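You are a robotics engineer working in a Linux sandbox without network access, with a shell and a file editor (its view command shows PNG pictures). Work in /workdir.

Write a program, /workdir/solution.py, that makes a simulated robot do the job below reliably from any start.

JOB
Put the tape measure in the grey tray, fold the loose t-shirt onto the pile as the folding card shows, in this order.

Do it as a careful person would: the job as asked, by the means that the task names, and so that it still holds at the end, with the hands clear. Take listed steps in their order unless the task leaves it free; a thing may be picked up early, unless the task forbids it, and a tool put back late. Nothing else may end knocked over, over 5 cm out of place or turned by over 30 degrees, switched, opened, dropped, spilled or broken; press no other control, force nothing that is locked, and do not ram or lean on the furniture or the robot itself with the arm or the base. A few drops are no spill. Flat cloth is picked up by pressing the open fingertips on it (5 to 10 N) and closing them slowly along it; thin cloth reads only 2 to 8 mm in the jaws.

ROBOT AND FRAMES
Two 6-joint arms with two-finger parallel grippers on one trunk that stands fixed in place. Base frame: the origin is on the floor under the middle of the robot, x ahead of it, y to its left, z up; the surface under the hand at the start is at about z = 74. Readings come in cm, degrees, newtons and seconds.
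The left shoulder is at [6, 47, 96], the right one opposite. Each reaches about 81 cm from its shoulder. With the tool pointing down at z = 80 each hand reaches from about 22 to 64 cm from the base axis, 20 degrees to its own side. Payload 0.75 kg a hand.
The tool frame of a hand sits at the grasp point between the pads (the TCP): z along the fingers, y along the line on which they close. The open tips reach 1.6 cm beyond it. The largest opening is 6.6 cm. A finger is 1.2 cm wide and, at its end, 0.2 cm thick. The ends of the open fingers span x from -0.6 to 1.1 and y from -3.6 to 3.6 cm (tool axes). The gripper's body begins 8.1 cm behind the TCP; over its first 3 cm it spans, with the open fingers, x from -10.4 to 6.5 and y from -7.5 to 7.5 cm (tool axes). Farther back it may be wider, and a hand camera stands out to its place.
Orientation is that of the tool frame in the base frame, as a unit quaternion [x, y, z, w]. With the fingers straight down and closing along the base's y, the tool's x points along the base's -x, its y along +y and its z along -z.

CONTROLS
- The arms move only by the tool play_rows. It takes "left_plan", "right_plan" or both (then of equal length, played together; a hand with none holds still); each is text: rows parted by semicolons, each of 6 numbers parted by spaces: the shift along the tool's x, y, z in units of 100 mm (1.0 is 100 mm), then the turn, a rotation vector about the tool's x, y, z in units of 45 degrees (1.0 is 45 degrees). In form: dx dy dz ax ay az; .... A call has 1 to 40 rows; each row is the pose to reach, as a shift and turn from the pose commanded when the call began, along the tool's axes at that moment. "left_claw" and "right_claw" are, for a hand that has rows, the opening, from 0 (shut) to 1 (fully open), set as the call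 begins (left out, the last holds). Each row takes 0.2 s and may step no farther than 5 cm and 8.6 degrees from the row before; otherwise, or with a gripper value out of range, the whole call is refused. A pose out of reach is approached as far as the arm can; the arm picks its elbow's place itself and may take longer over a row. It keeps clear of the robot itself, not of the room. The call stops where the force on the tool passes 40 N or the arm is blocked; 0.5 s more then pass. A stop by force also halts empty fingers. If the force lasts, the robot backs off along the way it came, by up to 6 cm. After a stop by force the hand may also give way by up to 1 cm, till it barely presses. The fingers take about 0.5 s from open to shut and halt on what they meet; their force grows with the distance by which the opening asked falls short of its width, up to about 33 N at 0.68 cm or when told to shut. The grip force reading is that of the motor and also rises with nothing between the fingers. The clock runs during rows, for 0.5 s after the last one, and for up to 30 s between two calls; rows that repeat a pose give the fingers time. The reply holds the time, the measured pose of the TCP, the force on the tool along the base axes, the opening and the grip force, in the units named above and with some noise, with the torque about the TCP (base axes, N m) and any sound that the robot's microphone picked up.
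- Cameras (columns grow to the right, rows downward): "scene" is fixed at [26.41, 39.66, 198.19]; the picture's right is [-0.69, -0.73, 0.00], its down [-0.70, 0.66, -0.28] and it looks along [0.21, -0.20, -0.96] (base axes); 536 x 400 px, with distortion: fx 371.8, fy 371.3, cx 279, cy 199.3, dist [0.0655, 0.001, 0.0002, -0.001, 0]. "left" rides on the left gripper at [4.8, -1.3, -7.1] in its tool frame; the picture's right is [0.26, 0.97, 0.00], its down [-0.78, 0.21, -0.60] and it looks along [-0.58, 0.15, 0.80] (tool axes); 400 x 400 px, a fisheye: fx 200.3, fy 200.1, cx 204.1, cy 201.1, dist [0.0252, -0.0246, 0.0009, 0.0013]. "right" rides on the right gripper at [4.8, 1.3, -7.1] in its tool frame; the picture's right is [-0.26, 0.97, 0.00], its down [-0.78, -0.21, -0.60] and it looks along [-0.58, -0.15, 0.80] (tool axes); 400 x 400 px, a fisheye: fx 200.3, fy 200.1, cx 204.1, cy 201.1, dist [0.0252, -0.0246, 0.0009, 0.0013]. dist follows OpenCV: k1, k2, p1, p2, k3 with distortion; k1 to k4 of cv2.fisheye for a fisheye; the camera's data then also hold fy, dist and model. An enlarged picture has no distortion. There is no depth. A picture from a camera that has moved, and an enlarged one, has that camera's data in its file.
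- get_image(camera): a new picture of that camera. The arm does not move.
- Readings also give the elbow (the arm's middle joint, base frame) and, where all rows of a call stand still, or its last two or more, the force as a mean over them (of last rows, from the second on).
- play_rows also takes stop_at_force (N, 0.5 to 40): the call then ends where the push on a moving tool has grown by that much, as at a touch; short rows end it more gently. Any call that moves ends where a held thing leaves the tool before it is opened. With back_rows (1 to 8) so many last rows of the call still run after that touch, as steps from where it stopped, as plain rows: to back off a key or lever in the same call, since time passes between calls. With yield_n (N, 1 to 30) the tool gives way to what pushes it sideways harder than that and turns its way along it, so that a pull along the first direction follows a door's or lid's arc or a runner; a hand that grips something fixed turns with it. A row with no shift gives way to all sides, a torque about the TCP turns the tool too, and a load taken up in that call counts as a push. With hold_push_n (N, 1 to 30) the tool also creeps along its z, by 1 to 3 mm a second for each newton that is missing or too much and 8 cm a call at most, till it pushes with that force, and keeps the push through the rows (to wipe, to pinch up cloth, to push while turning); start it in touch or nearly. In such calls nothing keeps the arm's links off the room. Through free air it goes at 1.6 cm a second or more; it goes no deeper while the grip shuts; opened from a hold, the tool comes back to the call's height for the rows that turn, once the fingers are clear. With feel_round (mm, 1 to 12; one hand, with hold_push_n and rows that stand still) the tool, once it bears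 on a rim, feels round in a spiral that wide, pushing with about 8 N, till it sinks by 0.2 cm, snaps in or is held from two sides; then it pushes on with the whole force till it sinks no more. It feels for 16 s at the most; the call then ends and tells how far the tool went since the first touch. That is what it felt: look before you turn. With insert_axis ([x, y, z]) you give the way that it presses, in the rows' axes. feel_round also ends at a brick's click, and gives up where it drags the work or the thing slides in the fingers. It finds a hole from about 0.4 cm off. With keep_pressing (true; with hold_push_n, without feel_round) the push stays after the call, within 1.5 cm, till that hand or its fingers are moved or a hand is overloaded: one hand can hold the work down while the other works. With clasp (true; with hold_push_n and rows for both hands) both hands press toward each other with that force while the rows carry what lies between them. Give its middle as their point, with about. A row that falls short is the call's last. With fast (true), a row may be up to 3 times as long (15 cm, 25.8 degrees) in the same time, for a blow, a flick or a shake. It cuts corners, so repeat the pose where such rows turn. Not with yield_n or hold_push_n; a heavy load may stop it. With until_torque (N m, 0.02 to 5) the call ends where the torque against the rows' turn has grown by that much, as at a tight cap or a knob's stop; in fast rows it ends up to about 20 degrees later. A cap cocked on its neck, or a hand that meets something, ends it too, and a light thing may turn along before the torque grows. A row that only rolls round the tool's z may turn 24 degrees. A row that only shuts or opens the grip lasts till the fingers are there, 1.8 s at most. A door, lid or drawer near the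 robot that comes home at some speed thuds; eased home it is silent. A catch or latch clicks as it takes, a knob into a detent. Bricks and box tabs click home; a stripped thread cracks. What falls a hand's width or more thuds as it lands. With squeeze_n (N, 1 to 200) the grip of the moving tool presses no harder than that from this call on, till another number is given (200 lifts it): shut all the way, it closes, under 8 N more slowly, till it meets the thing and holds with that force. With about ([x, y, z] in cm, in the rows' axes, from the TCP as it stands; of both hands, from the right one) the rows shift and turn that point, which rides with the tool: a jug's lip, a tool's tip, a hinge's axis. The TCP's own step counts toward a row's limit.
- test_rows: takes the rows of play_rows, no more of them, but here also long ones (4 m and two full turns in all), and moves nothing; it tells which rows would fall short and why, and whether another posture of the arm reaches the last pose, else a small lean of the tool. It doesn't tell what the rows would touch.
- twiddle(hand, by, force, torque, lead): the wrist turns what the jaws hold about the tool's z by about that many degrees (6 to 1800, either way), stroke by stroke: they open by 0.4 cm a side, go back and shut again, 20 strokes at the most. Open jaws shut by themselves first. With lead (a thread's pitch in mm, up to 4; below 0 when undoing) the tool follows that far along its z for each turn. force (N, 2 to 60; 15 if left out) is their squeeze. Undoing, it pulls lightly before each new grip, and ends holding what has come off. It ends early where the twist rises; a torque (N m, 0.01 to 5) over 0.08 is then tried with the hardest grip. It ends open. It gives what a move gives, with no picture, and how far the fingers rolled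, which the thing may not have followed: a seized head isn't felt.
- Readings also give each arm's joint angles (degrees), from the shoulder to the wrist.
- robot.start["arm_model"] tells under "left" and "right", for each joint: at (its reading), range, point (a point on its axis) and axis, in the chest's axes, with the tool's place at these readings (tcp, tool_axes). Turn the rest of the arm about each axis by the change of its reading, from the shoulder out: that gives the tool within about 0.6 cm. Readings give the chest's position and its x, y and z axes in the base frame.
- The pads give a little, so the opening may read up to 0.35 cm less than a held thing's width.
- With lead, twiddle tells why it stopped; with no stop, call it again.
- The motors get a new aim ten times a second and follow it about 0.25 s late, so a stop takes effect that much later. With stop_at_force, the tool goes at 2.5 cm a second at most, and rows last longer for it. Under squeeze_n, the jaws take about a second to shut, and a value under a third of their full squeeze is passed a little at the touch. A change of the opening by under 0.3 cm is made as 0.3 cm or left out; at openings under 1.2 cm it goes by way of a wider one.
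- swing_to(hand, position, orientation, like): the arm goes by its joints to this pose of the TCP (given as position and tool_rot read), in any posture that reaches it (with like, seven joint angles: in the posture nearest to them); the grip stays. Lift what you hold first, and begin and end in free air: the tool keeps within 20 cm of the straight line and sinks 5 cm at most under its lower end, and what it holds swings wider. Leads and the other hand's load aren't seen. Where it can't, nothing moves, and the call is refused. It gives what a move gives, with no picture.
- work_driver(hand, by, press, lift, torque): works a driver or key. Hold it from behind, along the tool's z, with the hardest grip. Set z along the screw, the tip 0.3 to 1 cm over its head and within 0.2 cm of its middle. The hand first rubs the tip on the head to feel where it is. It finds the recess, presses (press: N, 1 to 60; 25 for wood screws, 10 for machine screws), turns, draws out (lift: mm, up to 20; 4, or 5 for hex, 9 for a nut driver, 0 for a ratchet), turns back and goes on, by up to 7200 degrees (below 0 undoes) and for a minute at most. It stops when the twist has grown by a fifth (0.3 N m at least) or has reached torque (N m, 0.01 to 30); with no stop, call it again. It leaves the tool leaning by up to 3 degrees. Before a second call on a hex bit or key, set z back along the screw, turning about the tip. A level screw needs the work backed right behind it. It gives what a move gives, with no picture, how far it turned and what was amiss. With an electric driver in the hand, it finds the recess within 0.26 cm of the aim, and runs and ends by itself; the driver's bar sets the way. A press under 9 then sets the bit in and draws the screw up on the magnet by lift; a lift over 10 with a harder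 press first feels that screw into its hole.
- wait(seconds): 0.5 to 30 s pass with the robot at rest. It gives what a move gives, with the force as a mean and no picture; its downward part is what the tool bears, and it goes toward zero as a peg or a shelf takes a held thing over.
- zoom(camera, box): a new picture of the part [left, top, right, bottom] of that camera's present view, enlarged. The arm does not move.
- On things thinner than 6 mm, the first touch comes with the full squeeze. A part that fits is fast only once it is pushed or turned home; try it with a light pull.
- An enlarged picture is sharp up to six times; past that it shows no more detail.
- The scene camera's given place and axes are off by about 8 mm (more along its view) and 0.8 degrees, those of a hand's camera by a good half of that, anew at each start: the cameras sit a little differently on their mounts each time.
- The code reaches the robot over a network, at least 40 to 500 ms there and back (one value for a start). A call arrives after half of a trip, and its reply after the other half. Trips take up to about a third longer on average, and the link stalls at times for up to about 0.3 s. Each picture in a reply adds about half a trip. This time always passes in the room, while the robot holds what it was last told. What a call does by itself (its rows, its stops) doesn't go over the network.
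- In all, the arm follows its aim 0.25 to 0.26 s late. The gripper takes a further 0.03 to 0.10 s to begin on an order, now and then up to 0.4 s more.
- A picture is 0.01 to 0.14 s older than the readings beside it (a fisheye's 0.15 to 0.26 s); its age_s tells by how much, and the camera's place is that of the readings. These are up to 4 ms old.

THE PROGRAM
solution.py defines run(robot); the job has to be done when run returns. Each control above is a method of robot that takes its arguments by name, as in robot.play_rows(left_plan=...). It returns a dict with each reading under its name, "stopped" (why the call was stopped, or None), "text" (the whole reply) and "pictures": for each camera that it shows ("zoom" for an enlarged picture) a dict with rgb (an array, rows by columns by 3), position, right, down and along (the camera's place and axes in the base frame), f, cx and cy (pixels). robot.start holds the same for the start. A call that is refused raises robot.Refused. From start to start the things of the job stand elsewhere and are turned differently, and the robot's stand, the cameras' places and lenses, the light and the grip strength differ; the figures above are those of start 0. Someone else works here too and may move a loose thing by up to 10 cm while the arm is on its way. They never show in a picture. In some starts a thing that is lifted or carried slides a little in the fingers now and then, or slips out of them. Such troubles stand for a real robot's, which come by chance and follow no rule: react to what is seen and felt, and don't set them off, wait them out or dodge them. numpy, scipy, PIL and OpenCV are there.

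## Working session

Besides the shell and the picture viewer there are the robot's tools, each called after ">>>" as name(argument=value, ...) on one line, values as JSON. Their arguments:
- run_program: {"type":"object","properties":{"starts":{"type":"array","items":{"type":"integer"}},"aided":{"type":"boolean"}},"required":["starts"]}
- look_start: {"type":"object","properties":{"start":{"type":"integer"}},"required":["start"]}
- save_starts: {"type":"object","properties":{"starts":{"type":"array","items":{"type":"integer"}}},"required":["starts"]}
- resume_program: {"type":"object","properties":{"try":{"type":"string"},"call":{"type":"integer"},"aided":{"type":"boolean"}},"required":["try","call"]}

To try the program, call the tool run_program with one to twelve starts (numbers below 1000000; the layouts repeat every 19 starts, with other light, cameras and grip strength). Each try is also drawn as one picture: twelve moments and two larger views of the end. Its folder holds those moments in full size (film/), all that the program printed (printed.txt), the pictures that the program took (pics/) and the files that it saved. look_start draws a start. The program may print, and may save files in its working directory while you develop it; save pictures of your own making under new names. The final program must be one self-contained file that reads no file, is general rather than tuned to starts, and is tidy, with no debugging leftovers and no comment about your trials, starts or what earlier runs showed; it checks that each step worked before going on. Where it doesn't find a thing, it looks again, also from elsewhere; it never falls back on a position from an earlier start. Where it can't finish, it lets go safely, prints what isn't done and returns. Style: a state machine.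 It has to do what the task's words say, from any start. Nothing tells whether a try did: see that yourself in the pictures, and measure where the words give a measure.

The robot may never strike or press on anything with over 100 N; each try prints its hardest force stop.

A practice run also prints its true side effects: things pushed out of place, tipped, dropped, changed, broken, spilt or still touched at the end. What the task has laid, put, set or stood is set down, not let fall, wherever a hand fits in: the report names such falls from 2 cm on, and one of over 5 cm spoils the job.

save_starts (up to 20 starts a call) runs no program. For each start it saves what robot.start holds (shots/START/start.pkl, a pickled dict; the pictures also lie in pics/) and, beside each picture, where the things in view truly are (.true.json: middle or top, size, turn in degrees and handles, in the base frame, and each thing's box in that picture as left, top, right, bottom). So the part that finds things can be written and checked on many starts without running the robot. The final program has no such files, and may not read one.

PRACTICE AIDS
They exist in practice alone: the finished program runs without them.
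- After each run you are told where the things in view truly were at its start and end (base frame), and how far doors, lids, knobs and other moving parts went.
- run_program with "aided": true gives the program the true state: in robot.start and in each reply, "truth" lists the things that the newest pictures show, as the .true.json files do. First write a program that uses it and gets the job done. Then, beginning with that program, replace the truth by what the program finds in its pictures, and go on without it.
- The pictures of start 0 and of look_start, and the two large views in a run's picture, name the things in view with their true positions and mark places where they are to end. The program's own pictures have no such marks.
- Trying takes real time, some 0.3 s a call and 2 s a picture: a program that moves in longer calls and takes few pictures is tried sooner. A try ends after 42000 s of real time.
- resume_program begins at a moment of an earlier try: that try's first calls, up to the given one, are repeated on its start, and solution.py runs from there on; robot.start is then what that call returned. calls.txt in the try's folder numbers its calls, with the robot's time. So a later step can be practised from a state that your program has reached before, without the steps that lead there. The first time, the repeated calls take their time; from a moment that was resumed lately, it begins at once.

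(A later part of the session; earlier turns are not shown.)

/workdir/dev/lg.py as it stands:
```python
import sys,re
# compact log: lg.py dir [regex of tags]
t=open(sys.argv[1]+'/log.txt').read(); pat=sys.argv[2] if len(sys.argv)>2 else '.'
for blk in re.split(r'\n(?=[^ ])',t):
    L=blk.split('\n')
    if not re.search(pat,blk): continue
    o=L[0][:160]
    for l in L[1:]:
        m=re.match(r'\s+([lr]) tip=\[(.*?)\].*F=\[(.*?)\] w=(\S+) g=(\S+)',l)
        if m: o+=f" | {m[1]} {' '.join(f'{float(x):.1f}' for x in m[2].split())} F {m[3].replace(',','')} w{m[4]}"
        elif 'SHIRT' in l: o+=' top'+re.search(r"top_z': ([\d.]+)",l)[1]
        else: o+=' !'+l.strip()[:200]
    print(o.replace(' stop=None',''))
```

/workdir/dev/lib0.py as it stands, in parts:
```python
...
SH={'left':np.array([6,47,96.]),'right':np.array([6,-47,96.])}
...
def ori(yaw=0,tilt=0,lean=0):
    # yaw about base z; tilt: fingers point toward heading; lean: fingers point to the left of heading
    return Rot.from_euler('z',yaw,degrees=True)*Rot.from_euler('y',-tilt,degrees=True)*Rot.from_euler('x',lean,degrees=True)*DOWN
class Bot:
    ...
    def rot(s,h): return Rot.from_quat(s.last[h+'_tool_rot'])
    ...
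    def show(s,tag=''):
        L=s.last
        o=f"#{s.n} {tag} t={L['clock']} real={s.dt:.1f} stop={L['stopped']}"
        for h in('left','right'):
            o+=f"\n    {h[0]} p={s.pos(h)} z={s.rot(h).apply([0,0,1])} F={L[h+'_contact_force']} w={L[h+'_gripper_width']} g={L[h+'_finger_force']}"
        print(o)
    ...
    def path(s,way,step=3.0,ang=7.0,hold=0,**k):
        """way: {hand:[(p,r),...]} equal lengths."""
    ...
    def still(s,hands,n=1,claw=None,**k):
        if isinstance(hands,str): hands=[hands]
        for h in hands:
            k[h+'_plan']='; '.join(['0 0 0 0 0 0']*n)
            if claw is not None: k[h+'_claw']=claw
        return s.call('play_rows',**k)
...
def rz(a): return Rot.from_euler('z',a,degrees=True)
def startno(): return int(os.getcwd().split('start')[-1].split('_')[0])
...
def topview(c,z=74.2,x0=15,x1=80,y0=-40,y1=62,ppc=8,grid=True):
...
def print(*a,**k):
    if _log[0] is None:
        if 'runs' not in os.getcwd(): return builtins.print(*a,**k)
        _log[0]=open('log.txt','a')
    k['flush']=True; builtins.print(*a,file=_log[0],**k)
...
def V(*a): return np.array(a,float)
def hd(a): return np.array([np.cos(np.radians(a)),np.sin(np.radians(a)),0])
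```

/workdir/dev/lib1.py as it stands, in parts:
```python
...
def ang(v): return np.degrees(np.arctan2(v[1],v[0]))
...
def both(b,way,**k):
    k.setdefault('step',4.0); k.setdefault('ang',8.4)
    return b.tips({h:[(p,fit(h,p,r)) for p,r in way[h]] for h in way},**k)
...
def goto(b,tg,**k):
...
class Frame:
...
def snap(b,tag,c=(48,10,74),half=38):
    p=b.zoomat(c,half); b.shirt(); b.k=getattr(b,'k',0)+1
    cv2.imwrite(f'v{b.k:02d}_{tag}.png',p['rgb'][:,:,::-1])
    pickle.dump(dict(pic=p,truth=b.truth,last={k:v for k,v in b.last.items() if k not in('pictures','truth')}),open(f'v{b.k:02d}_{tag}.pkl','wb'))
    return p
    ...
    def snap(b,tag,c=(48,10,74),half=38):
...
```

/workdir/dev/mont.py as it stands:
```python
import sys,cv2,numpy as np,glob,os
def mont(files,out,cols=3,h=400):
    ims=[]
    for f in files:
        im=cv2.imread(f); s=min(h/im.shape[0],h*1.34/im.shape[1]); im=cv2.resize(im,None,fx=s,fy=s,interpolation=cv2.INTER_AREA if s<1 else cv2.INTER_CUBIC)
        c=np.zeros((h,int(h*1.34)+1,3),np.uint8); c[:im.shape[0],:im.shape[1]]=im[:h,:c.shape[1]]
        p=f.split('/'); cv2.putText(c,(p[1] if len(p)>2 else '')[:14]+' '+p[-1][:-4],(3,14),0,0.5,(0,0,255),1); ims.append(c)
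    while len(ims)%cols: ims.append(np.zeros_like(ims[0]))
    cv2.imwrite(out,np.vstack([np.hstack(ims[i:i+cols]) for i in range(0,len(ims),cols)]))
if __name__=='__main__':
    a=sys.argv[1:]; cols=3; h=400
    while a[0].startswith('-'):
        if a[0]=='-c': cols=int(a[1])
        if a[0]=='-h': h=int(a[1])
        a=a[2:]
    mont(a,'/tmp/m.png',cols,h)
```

View /tmp/m.png

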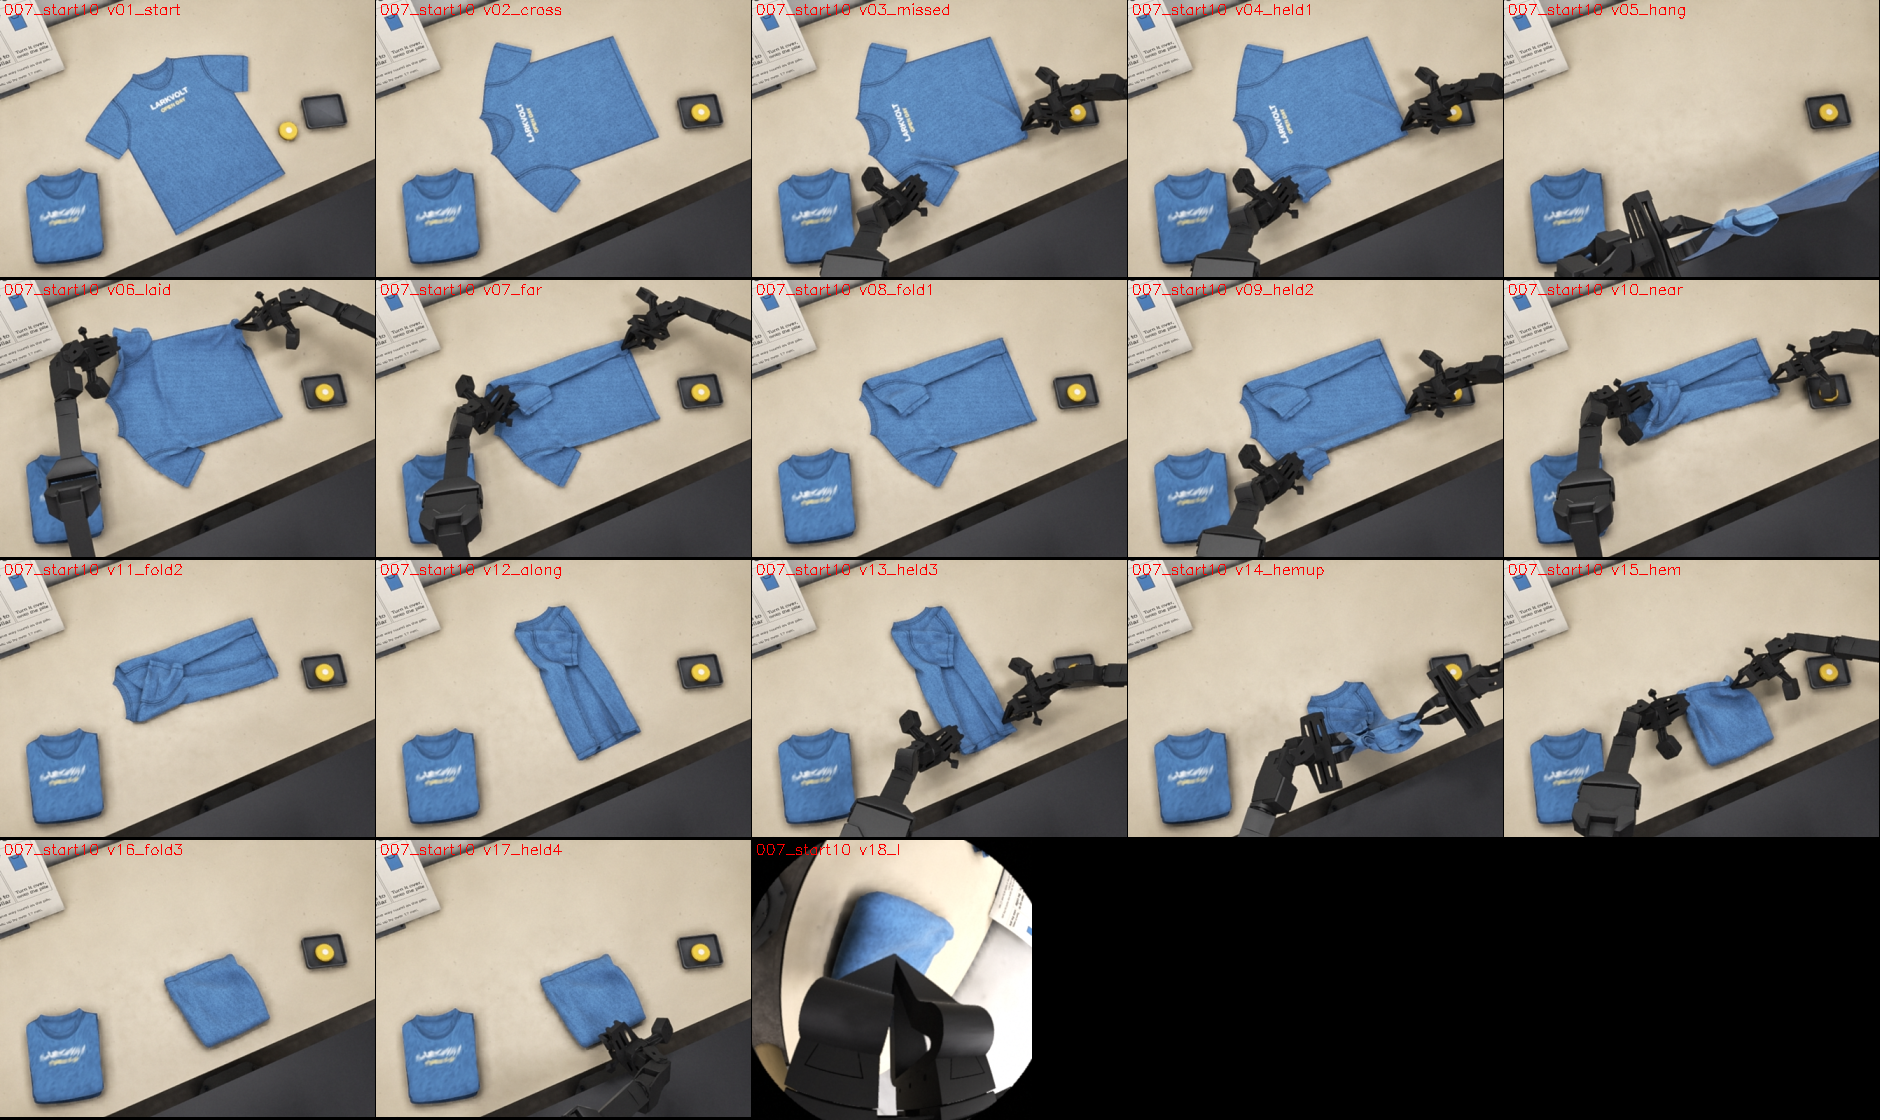

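```bash
cd /workdir; python3 dev/mont.py -c 6 -h 220 runs/007_start0/v*{cross,missed,laid,fold1,fold2,along}.png runs/007_start5/v*{cross,laid,fold1,fold2,along}.png runs/007_start8/v*{cross,laid,fold1,fold2,along,fold3}.png; python3 dev/lg.py runs/007_start0 'stop=[^N]' | cut -c1-600 | head -1;  python3 dev/lg.py runs/007_start0 '#(1[0-9]|2[0-3]|4[0-7])' | cut -c1-200; grep -m2 -A4 "head pan" runs/007_start6/log.txt | cut -c1-200
```

```text
#66 slide t=128.2 real=4 stop=stopped in row 3 (left hand): the force on the tool passed its limit at 43 N (the readings are from after the stop); the commanded | l 30.2 12.3 75.6 F -1.6 -0.6 0.1 w3.0 | r 34.7 -6.8 75.8 F 3.8 6.1 -1.1 w3.0 !stops so far: 2, the hardest at 44 N | stopped in row 3 (left hand): the force on the tool passed its limit at 43 N (the readings are from after the stop); the commanded pose is now the measured one
#13 press t=23.2 real=46 | l 55.9 21.9 74.3 F 0.3 0.5 4.8 w5.0 | r 36.3 3.4 74.5 F -3.2 -4.2 7.5 w5.03
#14 slid t=28.2 real=232 | l 42.1 16.2 74.3 F -4.7 5.9 7.4 w5.0 | r 57.8 -5.0 74.6 F -10.3 -6.4 7.5 w5.03 top76.8
#20 push t=39.1 real=5 | l 31.0 21.8 75.5 F -5.2 6.4 12.3 w3.0 | r 36.8 -9.0 75.6 F 0.1 -1.2 4.1 w3.03
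#21 slide t=41.1 real=56 | l 31.9 17.6 76.2 F -2.9 3.2 2.0 w3.0 | r 37.1 -4.8 75.9 F -4.9 -4.8 2.9 w3.03
#22 close t=42.2 real=62 | l 31.9 17.6 76.2 F -3.6 3.2 3.0 w0.0 | r 37.1 -4.8 75.8 F -3.7 -2.3 2.8 w0.18
#23 raised t=43.4 real=44 | l 31.6 18.5 76.5 F 4.0 -3.1 -5.1 w0.0 | r 36.9 -5.7 75.9 F 4.1 5.3 -6.1 w0.18
#40 off t=76.3 real=33 | l 50.5 16.8 83.8 F 5.2 -1.6 -4.3 w1.81 | r 55.1 -19.8 83.7 F 6.9 2.4 -4.4 w1.81 top77.7
#45 push t=85.5 real=6 | l 33.9 24.5 75.3 F -3.9 3.4 6.7 w3.0 | r 33.1 -13.6 75.5 F -3.7 -5.4 7.1 w3.03 !stops so far: 1, the hardest at 44 N
#46 slide t=87.5 real=33 | l 33.9 20.1 75.8 F -3.4 2.7 2.5 w3.03 | r 34.3 -9.2 75.8 F -3.7 -3.9 2.8 w3.03 !stops so far: 1, the hardest at 44 N
#47 close t=88.7 real=24 | l 34.0 20.1 75.8 F -4.2 1.4 2.9 w0.11 | r 34.4 -9.2 75.7 F -2.3 -3.2 2.9 w0.22 !stops so far: 1, the hardest at 44 N
    head pan, tilt: [15.2, 62.3]
#9 put t=13.6 real=4 stop=None
    l tip=[30.15 58.   97.39] z=[-0.01 -0.02 -1.  ] F=[2.8, 0.9, 0.0] w=6.6 g=0.0
    r tip=[ 42.38 -29.29  75.93] z=[ 0.02  0.01 -1.  ] F=[1.1, 1.6, 1.5] w=5.93 g=0.0
    head pan, tilt: [15.2, 62.3]
Frame([26.04  6.65],6.0)
#13 press t=19.9 real=34 stop=None
    l tip=[56.39 21.98 74.24] z=[ 0.01 -0.01 -1.  ] F=[-3.9, 1.9, 5.4] w=5.0 g=0.1
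    r tip=[36.38  3.2  74.16] z=[ 0.02  0.   -1.  ] F=[-4.2, -7.4, 5.0] w=5.04 g=1.0
```

View /tmp/m.png

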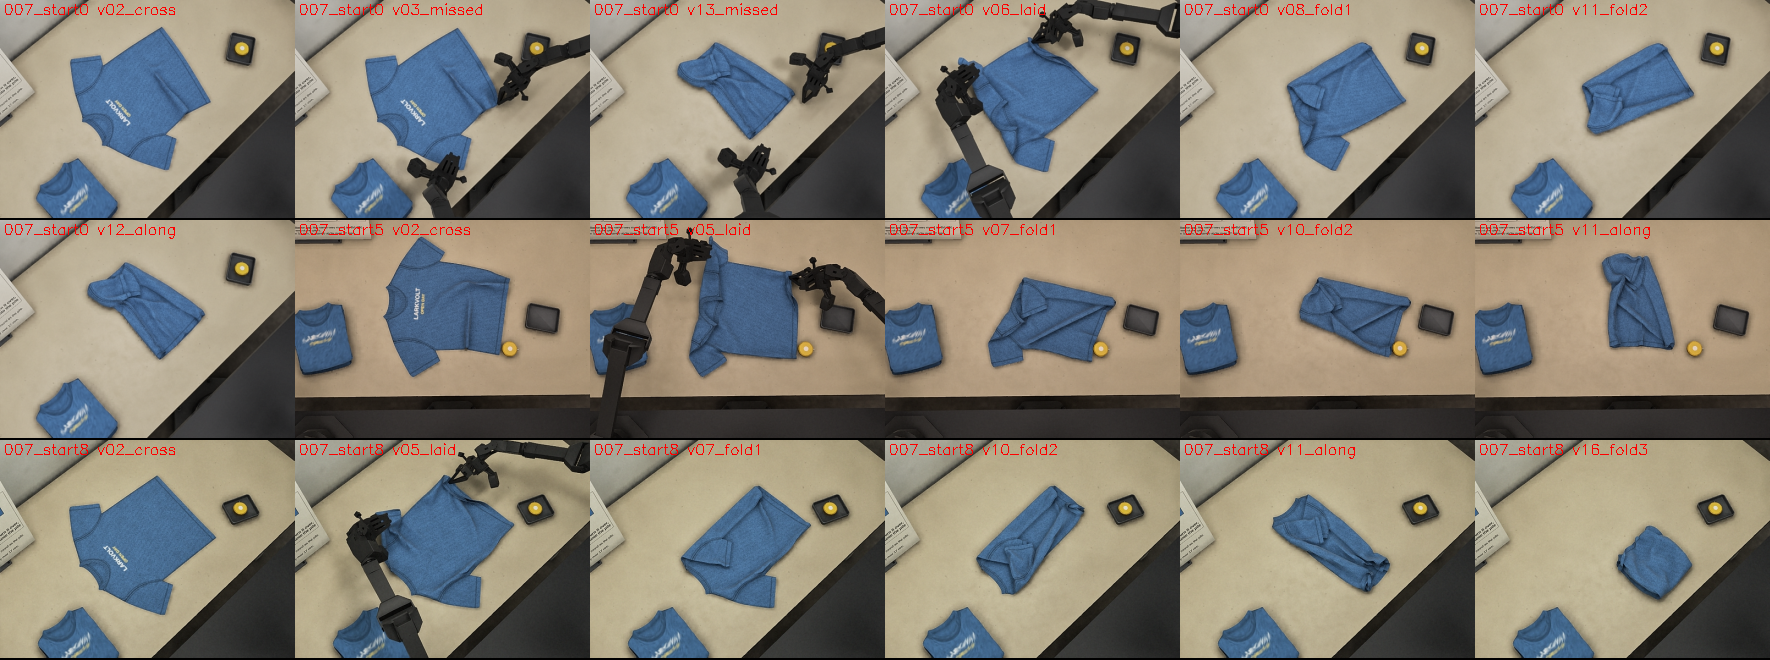

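```bash
cd /workdir; cat > solution.py <<'E'
import sys; sys.path.insert(0,'/workdir/dev')
from lib1 import *
def run(robot):
    v=startno(); b=Bot(robot)
    def see(tag):
        for p in (V(20,15,100),V(14,74,98)):
            goto(b,{'left':(p,ori(ang(p-SH['left']))),'right':(V(14,-72,98),ori(-70))})
            snap(b,tag,(45,52,76),26); P=[t for t in b.truth if t['name']=='folded blue t-shirt']
            if P: break
        print(tag,[(t['centre'],t['yaw'],t['tilt']) for t in P]); t=max(P,key=lambda t:t['centre'][2])
        return Frame(V(*t['centre']),t['yaw']+90)
    def push(f,sg,dist,w,z):
        r=ori(f.a+90*(1 if v%2 else -1)); p=f(0,-sg*12.0,z); d=hd(f.a+90)*sg
        goto(b,{'left':(p+UP*9,r)},left_claw=w/6.6); both(b,{'left':[(p,r)]},step=2.5); b.show('low')
        for i in range(3):
            both(b,{'left':[(p+d*(2.5+dist)*(i+1)/3,r)]},step=1.5); b.show('push')
        snap(b,'pushed',(45,52,76),26); b.cam('left')
        q=b.tip('left'); both(b,{'left':[(q-d*2,r),(q-d*2+UP*9,r)]})
    z={0:.5,1:1.0,2:1.5}[v%3]
    f=see('start'); push(f,1,18,6.5,z)
    f=see('left'); push(f,-1,16,6.5,z)
    f=see('back'); n={0:5,1:8,2:12}[v%3]
    r=ori(f.a+90); goto(b,{'left':(f(0,0,12),r)},left_claw=1); both(b,{'left':[(f(0,0,5),r)]},step=2.5)
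    b.still('left',5,hold_push_n=n); b.show('press'); q=b.tip('left')
    b.tips({'left':[(q+V(0,12,0),rz(20)*r)]},step=1.2,ang=4,hold_push_n=n); b.show('slid')
    both(b,{'left':[(b.tip('left')+UP*9,b.rot('left'))]})
    see('pressed')
E
FAKE=1 python3 dev/fake.py 0 5 2>&1 | cut -c1-150
```

```text
--- 0
    clock 39.1
--- 5
    clock 40.1
```

>>> run_program(starts=[0,5,7,10], aided=true)

```text
start 0: the program ran to its end; ended at 62 s after 37 calls; force stops 0; side effects: works pile was pushed out of place; picture: runs/008_start0/film.png
truly, at the start (base frame, cm): tape measure middle [29.2, -17.6, 74.9], turned -51.0 degrees; works tray top [40.9, -30.4, 74.4], turned -58.0 degrees; blue t-shirt middle [49.1, 9.0, 74.2], its own corners (two of the hem, then the upper outer ends) [[24.3, 23.2, 74.2], [27.8, -9.9, 74.2], [63.2, -14.9, 74.3], [57.9, 35.3, 74.3]], the middle of its top edge [69.3, 11.2, 74.2], 100% lying open; grey tray middle [40.9, -30.4, 75.0], turned -58.0 degrees; folded blue t-shirt middle [41.7, 47.0, 77.1], turned -89.0 degrees; folded blue t-shirt middle [41.6, 47.4, 75.0], turned -91.0 degrees
truly, at the end (base frame, cm): tape measure middle [29.2, -17.6, 74.9], turned -51.0 degrees; works tray top [40.9, -30.4, 74.4], turned -58.0 degrees; blue t-shirt middle [49.1, 9.0, 74.2], its own corners (two of the hem, then the upper outer ends) [[24.3, 23.2, 74.2], [27.8, -9.9, 74.2], [63.2, -14.9, 74.3], [57.9, 35.3, 74.3]], the middle of its top edge [69.3, 11.2, 74.2], 100% lying open; folded blue t-shirt middle [44.4, 57.9, 77.1], turned -75.0 degrees; folded blue t-shirt middle [44.3, 58.9, 75.0], turned -77.0 degrees

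start 5: the program ran to its end; ended at 60 s after 37 calls; force stops 0; side effects: works pile was pushed out of place; picture: runs/008_start5/film.png
truly, at the start (base frame, cm): tape measure middle [37.9, -13.0, 74.9], turned -79.0 degrees; works tray top [48.1, -25.9, 74.4], turned -102.0 degrees; blue t-shirt middle [49.1, 9.0, 74.2], its own corners (two of the hem, then the upper outer ends) [[24.3, 23.2, 74.2], [27.8, -9.9, 74.2], [63.2, -14.9, 74.3], [57.9, 35.3, 74.3]], the middle of its top edge [69.3, 11.2, 74.2], 100% lying open; grey tray middle [48.1, -25.9, 75.0], turned -102.0 degrees
truly, at the end (base frame, cm): tape measure middle [37.9, -13.0, 74.9], turned -79.0 degrees; works tray top [48.1, -25.9, 74.4], turned -102.0 degrees; blue t-shirt middle [49.1, 9.0, 74.2], its own corners (two of the hem, then the upper outer ends) [[24.3, 23.2, 74.2], [27.8, -9.9, 74.2], [63.2, -14.9, 74.3], [57.9, 35.3, 74.3]], the middle of its top edge [69.3, 11.2, 74.2], 100% lying open; folded blue t-shirt middle [39.7, 63.1, 77.1], turned -67.0 degrees; folded blue t-shirt middle [39.7, 63.1, 75.0], turned -65.0 degrees

start 7: the program ran to its end; ended at 52 s after 35 calls; force stops 0; side effects: works pile was pushed out of place; picture: runs/008_start7/film.png
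truly, at the start (base frame, cm): tape measure middle [34.0, -14.2, 74.9], turned -69.0 degrees; works tray top [36.0, -26.8, 74.4], turned -112.0 degrees; blue t-shirt middle [49.1, 9.1, 74.2], its own corners (two of the hem, then the upper outer ends) [[24.3, 23.2, 74.2], [27.8, -9.9, 74.2], [63.2, -14.8, 74.3], [57.9, 35.4, 74.3]], the middle of its top edge [69.3, 11.2, 74.2], 100% lying open; grey tray middle [36.0, -26.8, 75.0], turned -112.0 degrees
truly, at the end (base frame, cm): tape measure middle [34.0, -14.2, 74.9], turned -69.0 degrees; works tray top [36.0, -26.8, 74.4], turned -112.0 degrees; blue t-shirt middle [49.1, 9.1, 74.2], its own corners (two of the hem, then the upper outer ends) [[24.3, 23.2, 74.2], [27.8, -9.9, 74.2], [63.2, -14.8, 74.3], [57.9, 35.4, 74.3]], the middle of its top edge [69.3, 11.2, 74.2], 100% lying open; folded blue t-shirt middle [42.0, 59.3, 77.1], turned -75.0 degrees; folded blue t-shirt middle [42.1, 60.1, 75.0], turned -76.0 degrees

start 10: the program ran to its end; ended at 50 s after 35 calls; force stops 0; side effects: works pile was pushed out of place; picture: runs/008_start10/film.png
truly, at the start (base frame, cm): tape measure middle [37.9, -15.7, 74.9], turned -52.0 degrees; works tray top [39.1, -27.3, 74.4], turned -106.0 degrees; blue t-shirt middle [49.1, 9.0, 74.2], its own corners (two of the hem, then the upper outer ends) [[24.3, 23.2, 74.2], [27.8, -9.9, 74.2], [63.2, -14.9, 74.3], [57.9, 35.3, 74.3]], the middle of its top edge [69.3, 11.2, 74.2], 100% lying open; grey tray middle [39.1, -27.3, 75.0], turned -106.0 degrees
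truly, at the end (base frame, cm): tape measure middle [37.9, -15.7, 74.9], turned -52.0 degrees; works tray top [39.1, -27.3, 74.4], turned -106.0 degrees; blue t-shirt middle [49.1, 9.0, 74.2], its own corners (two of the hem, then the upper outer ends) [[24.3, 23.2, 74.2], [27.8, -9.9, 74.2], [63.2, -14.9, 74.3], [57.9, 35.3, 74.3]], the middle of its top edge [69.3, 11.2, 74.2], 100% lying open; folded blue t-shirt middle [42.7, 59.4, 77.1], turned -72.0 degrees; folded blue t-shirt middle [42.7, 60.1, 75.0], turned -73.0 degrees
```

```bash
cd /workdir; for s in 0 5 7 10; do echo == $s; python3 dev/lg.py runs/008_start$s | sed -E 's/\| r .*//' | cut -c1-200; done; python3 dev/mont.py -c 4 -h 300 runs/008_start5/v*.png
```

```text
== 0
    SHIRT {'centre': [49.1, 9.0, 74.2], 'top_z': 74.8, 'own_corners': [[24.3, 23.2, 74.2], [27.8, -9.9, 74.2], [63.2, -14.9, 74.3], [57.9, 35.3, 74.3]], 'lies_o top74.8
start [([41.7, 47.0, 77.1], -89.0, 0), ([41.6, 47.4, 75.0], -91.0, 0)]
#6 low t=11.8 real=3 | l 42.6 35.0 74.9 F 0.9 -0.6 2.3 w6.59 
#7 push t=13.6 real=6 | l 41.6 40.5 74.0 F 4.7 -4.5 0.9 w6.59 
#8 push t=15.6 real=9 | l 41.4 49.7 74.1 F 2.7 -0.6 -4.6 w6.59 
#9 push t=17.1 real=6 | l 41.3 55.3 74.7 F -1.9 -0.5 -1.1 w6.59 
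left [([39.7, 66.0, 77.1], -81.0, 0), ([40.0, 65.8, 75.0], -83.0, 0)]
#18 low t=30.4 real=3 | l 38.2 78.2 74.9 F -0.2 0.1 2.2 w6.59 
#19 push t=32.2 real=6 | l 38.0 73.8 74.3 F 0.9 10.7 8.0 w6.59 
#20 push t=34.2 real=7 | l 39.9 65.0 74.2 F 3.3 8.3 1.2 w6.59 
#21 push t=35.7 real=5 | l 41.0 58.7 74.1 F 6.0 3.1 -2.8 w6.59 
back [([44.0, 48.6, 77.1], -77.0, 0)]
#31 press t=50.7 real=4 | l 44.5 48.8 78.3 F 1.4 0.0 2.9 w6.59 
#32 slid t=53.4 real=10 | l 44.5 59.9 77.7 F -4.6 -3.9 7.1 w6.59 
pressed [([44.4, 57.9, 77.1], -75.0, 0), ([44.3, 58.9, 75.0], -77.0, 0)] !
== 5
    SHIRT {'centre': [49.1, 9.0, 74.2], 'top_z': 74.8, 'own_corners': [[24.3, 23.2, 74.2], [27.8, -9.9, 74.2], [63.2, -14.9, 74.3], [57.9, 35.3, 74.3]], 'lies_o top74.8
start [([42.2, 49.8, 77.1], -75.0, 0), ([42.0, 50.7, 75.0], -78.0, 0)]
#6 low t=11.4 real=3 | l 46.2 38.2 75.9 F 1.3 -0.6 1.9 w6.6 
#7 push t=13.2 real=6 | l 43.3 44.4 74.8 F 7.1 -2.0 -1.5 w6.6 
#8 push t=14.9 real=8 | l 41.6 51.5 75.3 F 6.9 0.6 -4.1 w6.6 
#9 push t=16.6 real=7 | l 39.8 57.9 75.4 F 2.3 1.1 -4.2 w6.6 
left [([37.3, 68.3, 77.1], -77.0, 0), ([37.5, 67.9, 75.0], -77.0, 0)]
#18 low t=28.6 real=4 | l 34.9 80.7 75.8 F -0.4 -0.1 2.7 w6.6 
#19 push t=30.4 real=5 | l 35.7 73.7 74.5 F 5.5 5.7 -4.0 w6.6 
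#20 push t=32.1 real=8 | l 37.5 68.0 75.6 F 6.1 5.0 -4.0 w6.6 
#21 push t=33.9 real=6 | l 38.7 62.1 75.5 F 5.9 3.4 -4.7 w6.6 
back [([39.7, 52.2, 77.1], -84.0, 0), ([40.0, 53.1, 75.0], -82.0, 0)]
#31 press t=48.3 real=5 | l 40.0 52.4 77.5 F -0.8 0.1 15.2 w6.6 
#32 slid t=51.1 real=12 | l 40.2 63.3 77.5 F -2.8 -4.7 8.2 w6.6 
pressed [([39.7, 63.1, 77.1], -67.0, 0), ([39.7, 63.1, 75.0], -65.0, 0)] !
== 7
    SHIRT {'centre': [49.1, 9.1, 74.2], 'top_z': 74.8, 'own_corners': [[24.3, 23.2, 74.2], [27.8, -9.9, 74.2], [63.2, -14.8, 74.3], [57.9, 35.4, 74.3]], 'lies_o
start [([40.6, 46.1, 77.1], -98.0, 0)]
#4 low t=6.3 real=3 | l 38.9 34.1 75.3 F 2.0 -0.8 2.6 w6.59 
#5 push t=8.0 real=6 | l 40.0 40.6 74.7 F 3.9 -2.6 2.4 w6.59 
#6 push t=9.6 real=8 | l 40.1 48.0 74.8 F -4.8 -1.2 0.0 w6.59 
#7 push t=11.3 real=7 | l 41.7 54.4 75.2 F -6.5 -1.0 2.9 w6.59 
left [([42.1, 65.2, 77.1], -92.0, 0), ([42.0, 63.9, 75.0], -94.0, 0)]
#16 low t=22.6 real=3 | l 43.0 77.7 75.5 F -0.8 0.1 3.9 w6.59 
#17 push t=24.3 real=5 | l 41.9 71.4 74.0 F 6.6 6.7 -3.1 w6.59 
#18 push t=25.9 real=8 | l 42.1 64.6 74.9 F 6.4 4.4 -4.3 w6.59 
#19 push t=27.3 real=7 | l 41.9 58.8 75.0 F 6.6 3.9 -4.5 w6.59 
back [([42.0, 48.6, 77.1], -91.0, 0), ([42.1, 48.8, 75.0], -93.0, 0)]
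#29 press t=40.8 real=4 | l 42.6 48.7 77.8 F 0.8 -0.3 9.0 w6.59 
#30 slid t=43.7 real=10 | l 42.8 59.7 77.5 F -4.5 -5.1 10.6 w6.59 
pressed [([42.0, 59.3, 77.1], -75.0, 0), ([42.1, 60.1, 75.0], -76.0, 0)] !
== 10
    SHIRT {'centre': [49.1, 9.0, 74.2], 'top_z': 74.8, 'own_corners': [[24.3, 23.2, 74.2], [27.8, -9.9, 74.2], [63.2, -14.9, 74.3], [57.9, 35.3, 74.3]], 'lies_o
start [([40.1, 47.0, 77.1], -104.0, 0)]
#4 low t=6.2 real=3 | l 37.5 35.3 75.0 F 1.9 -0.6 2.9 w6.59 
#5 push t=7.8 real=6 | l 38.7 41.8 74.8 F 2.9 -1.6 0.6 w6.59 
#6 push t=9.4 real=7 | l 40.1 48.6 74.9 F -2.9 -0.4 2.0 w6.59 
#7 push t=10.9 real=7 | l 42.2 55.2 75.0 F -6.3 -1.2 1.6 w6.59 
left [([43.2, 65.8, 77.1], -96.0, 0), ([43.1, 64.4, 75.0], -98.0, 0)]
#16 low t=22.2 real=3 | l 44.8 78.3 75.5 F 1.6 1.3 2.1 w6.59 
#17 push t=23.8 real=5 | l 43.3 72.2 74.2 F 6.6 8.0 -0.2 w6.59 
#18 push t=25.4 real=8 | l 43.3 64.9 74.6 F 7.5 5.0 -4.5 w6.59 
#19 push t=26.8 real=6 | l 42.5 59.3 75.0 F 7.2 3.6 -4.0 w6.59 
back [([42.3, 48.9, 77.1], -93.0, 0), ([42.5, 49.1, 75.0], -94.0, 0)]
#29 press t=39.6 real=5 | l 43.4 49.3 77.8 F 1.4 -0.7 3.7 w6.59 
#30 slid t=42.2 real=9 | l 43.7 60.4 77.5 F -4.5 -4.3 8.7 w6.59 
pressed [([42.7, 59.4, 77.1], -72.0, 0), ([42.7, 60.1, 75.0], -73.0, 0)] !
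```

View /tmp/m.png

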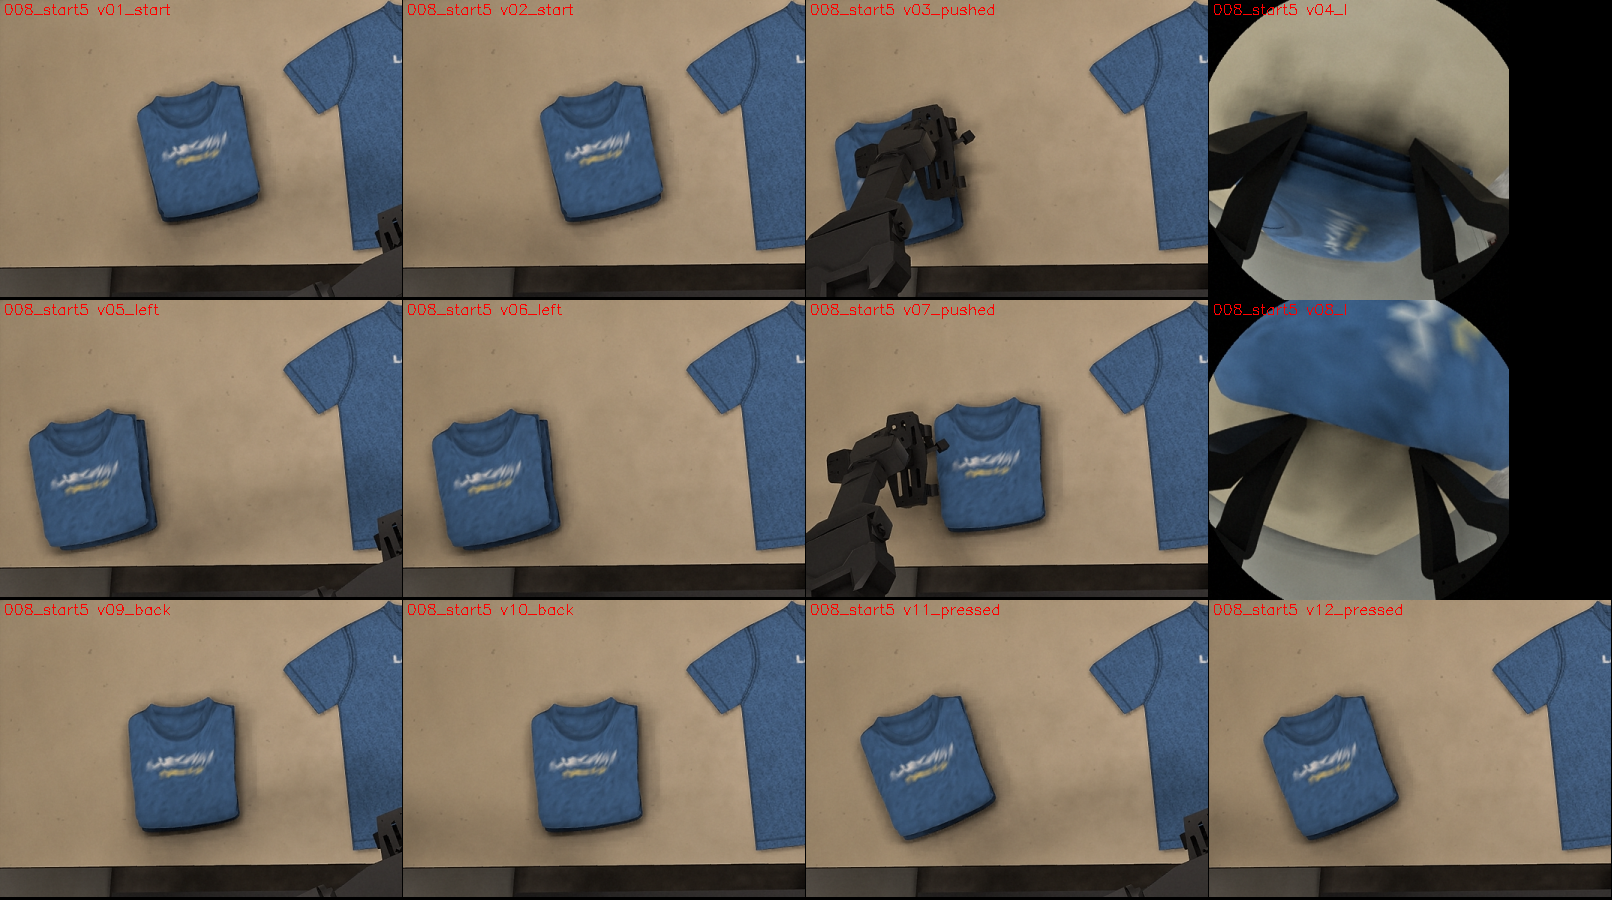

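```bash
cd /workdir; cat > /tmp/a.py <<'E'
import sys; sys.path.insert(0,'/workdir/dev')
from lib1 import *
import json
rows=[]
for n in range(19):
    s=pickle.load(open(f'shots/{n}/start.pkl','rb')); c=s['pictures']['scene']
    T=json.load(open(f'shots/{n}/pics/000_scene.true.json'))['things']
    im=topview(c,74.2,10,95,-60,88,3,False)[:,:,::-1].astype(np.float32); sm=im.sum(2)+30
    bl=(im[...,2]-im[...,0])/sm; ye=(np.minimum(im[...,0],im[...,1]*1.3)-im[...,2])/sm; br=im.max(2)
    def px(x,y): return int((95-x)*3),int((88-y)*3)
    def med(x,y,r=3): i,j=px(x,y); return np.median(im[i-r:i+r,j-r:j+r].reshape(-1,3),0)
    m=bl>0.1; t=(br>90)&~m
    print(n,'cloth',np.median(im[m],0),np.percentile(bl[m],[5,50]),'table',np.median(im[t],0),np.percentile(bl[t],[50,95]),'dark',np.median(im[(br<70)&~m],0),np.percentile(bl[(br<70)],[50,95]),'yel',np.percentile(ye[t],[50,99,99.97]))
E
python3 /tmp/a.py
```

```text
0 cloth [ 71. 105. 147.] [0.14 0.22] table [185. 174. 149.] [-0.07 -0.03] dark [42.5 41.5 40. ] [0.   0.01] yel [0.07 0.09 0.31]
1 cloth [ 82.  115.  151.5] [0.14 0.19] table [189. 173. 144.] [-0.08 -0.03] dark [30. 27. 24.] [-0.02  0.  ] yel [0.08 0.11 0.28]
2 cloth [ 94. 136. 181.] [0.14 0.2 ] table [201. 192. 170.] [-0.05  0.01] dark [35. 35. 34.] [0.   0.02] yel [0.05 0.07 0.29]
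3 cloth [ 66. 102. 151.] [0.17 0.25] table [164. 160. 144.] [-0.04 -0.  ] dark [34. 36. 39.] [0.03 0.05] yel [0.04 0.05 0.24]
4 cloth [ 87. 133. 182.] [0.15 0.22] table [191. 192. 176.] [-0.02  0.02] dark [23. 25. 25.] [0.02 0.04] yel [0.02 0.06 0.23]
5 cloth [ 67.  93. 127.] [0.15 0.19] table [174. 151. 123.] [-0.11 -0.06] dark [42. 39. 37.] [-0.03  0.  ] yel [0.11 0.12 0.31]
6 cloth [ 89. 133. 183.] [0.15 0.22] table [203. 197. 172.] [-0.05 -0.  ] dark [39. 40. 39.] [0.01 0.03] yel [0.05 0.07 0.28]
7 cloth [ 67. 101. 142.] [0.14 0.22] table [171. 162. 139.] [-0.06 -0.02] dark [45. 46. 46.] [0.   0.03] yel [0.06 0.08 0.23]
8 cloth [ 71. 106. 142.] [0.14 0.2 ] table [184. 172. 140.] [-0.08 -0.04] dark [38. 38. 34.] [-0.01  0.01] yel [0.08 0.1  0.3 ]
9 cloth [ 80. 119. 161.] [0.16 0.21] table [192. 182. 157.] [-0.06 -0.01] dark [32. 32. 29.] [0.   0.01] yel [0.06 0.09 0.25]
10 cloth [ 90. 133. 182.] [0.14 0.21] table [215. 201. 179.] [-0.06 -0.01] dark [51. 50. 50.] [0.   0.02] yel [0.06 0.08 0.26]
11 cloth [ 82. 117. 162.] [0.16 0.2 ] table [201. 183. 158.] [-0.07 -0.04] dark [35. 32. 30.] [-0.01  0.01] yel [0.07 0.1  0.35]
12 cloth [ 85. 126. 164.] [0.14 0.19] table [195. 184. 158.] [-0.07 -0.03] dark [40. 38. 33.] [-0.01  0.  ] yel [0.07 0.09 0.28]
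13 cloth [ 98. 142. 184.] [0.14 0.19] table [227. 214. 177.] [-0.08 -0.02] dark [50. 49. 43.] [-0.02  0.  ] yel [0.08 0.1  0.24]
14 cloth [ 95. 135. 188.] [0.15 0.21] table [216. 201. 180.] [-0.06  0.  ] dark [20. 19. 19.] [0.   0.01] yel [0.06 0.08 0.22]
15 cloth [ 75. 119. 173.] [0.17 0.25] table [180. 180. 162.] [-0.03  0.02] dark [36. 39. 40.] [0.03 0.06] yel [0.03 0.04 0.22]
16 cloth [ 87. 129. 172.] [0.14 0.2 ] table [197. 188. 162.] [-0.06 -0.02] dark [39. 39. 37.] [-0.01  0.02] yel [0.06 0.08 0.29]
17 cloth [ 72. 105. 148.] [0.15 0.21] table [179. 165. 142.] [-0.07 -0.03] dark [48. 46. 47.] [-0.01  0.01] yel [0.07 0.09 0.25]
18 cloth [ 97. 143. 193.] [0.14 0.21] table [223. 213. 191.] [-0.05 -0.  ] dark [34. 34. 31.] [0.   0.02] yel [0.05 0.08 0.28]
```

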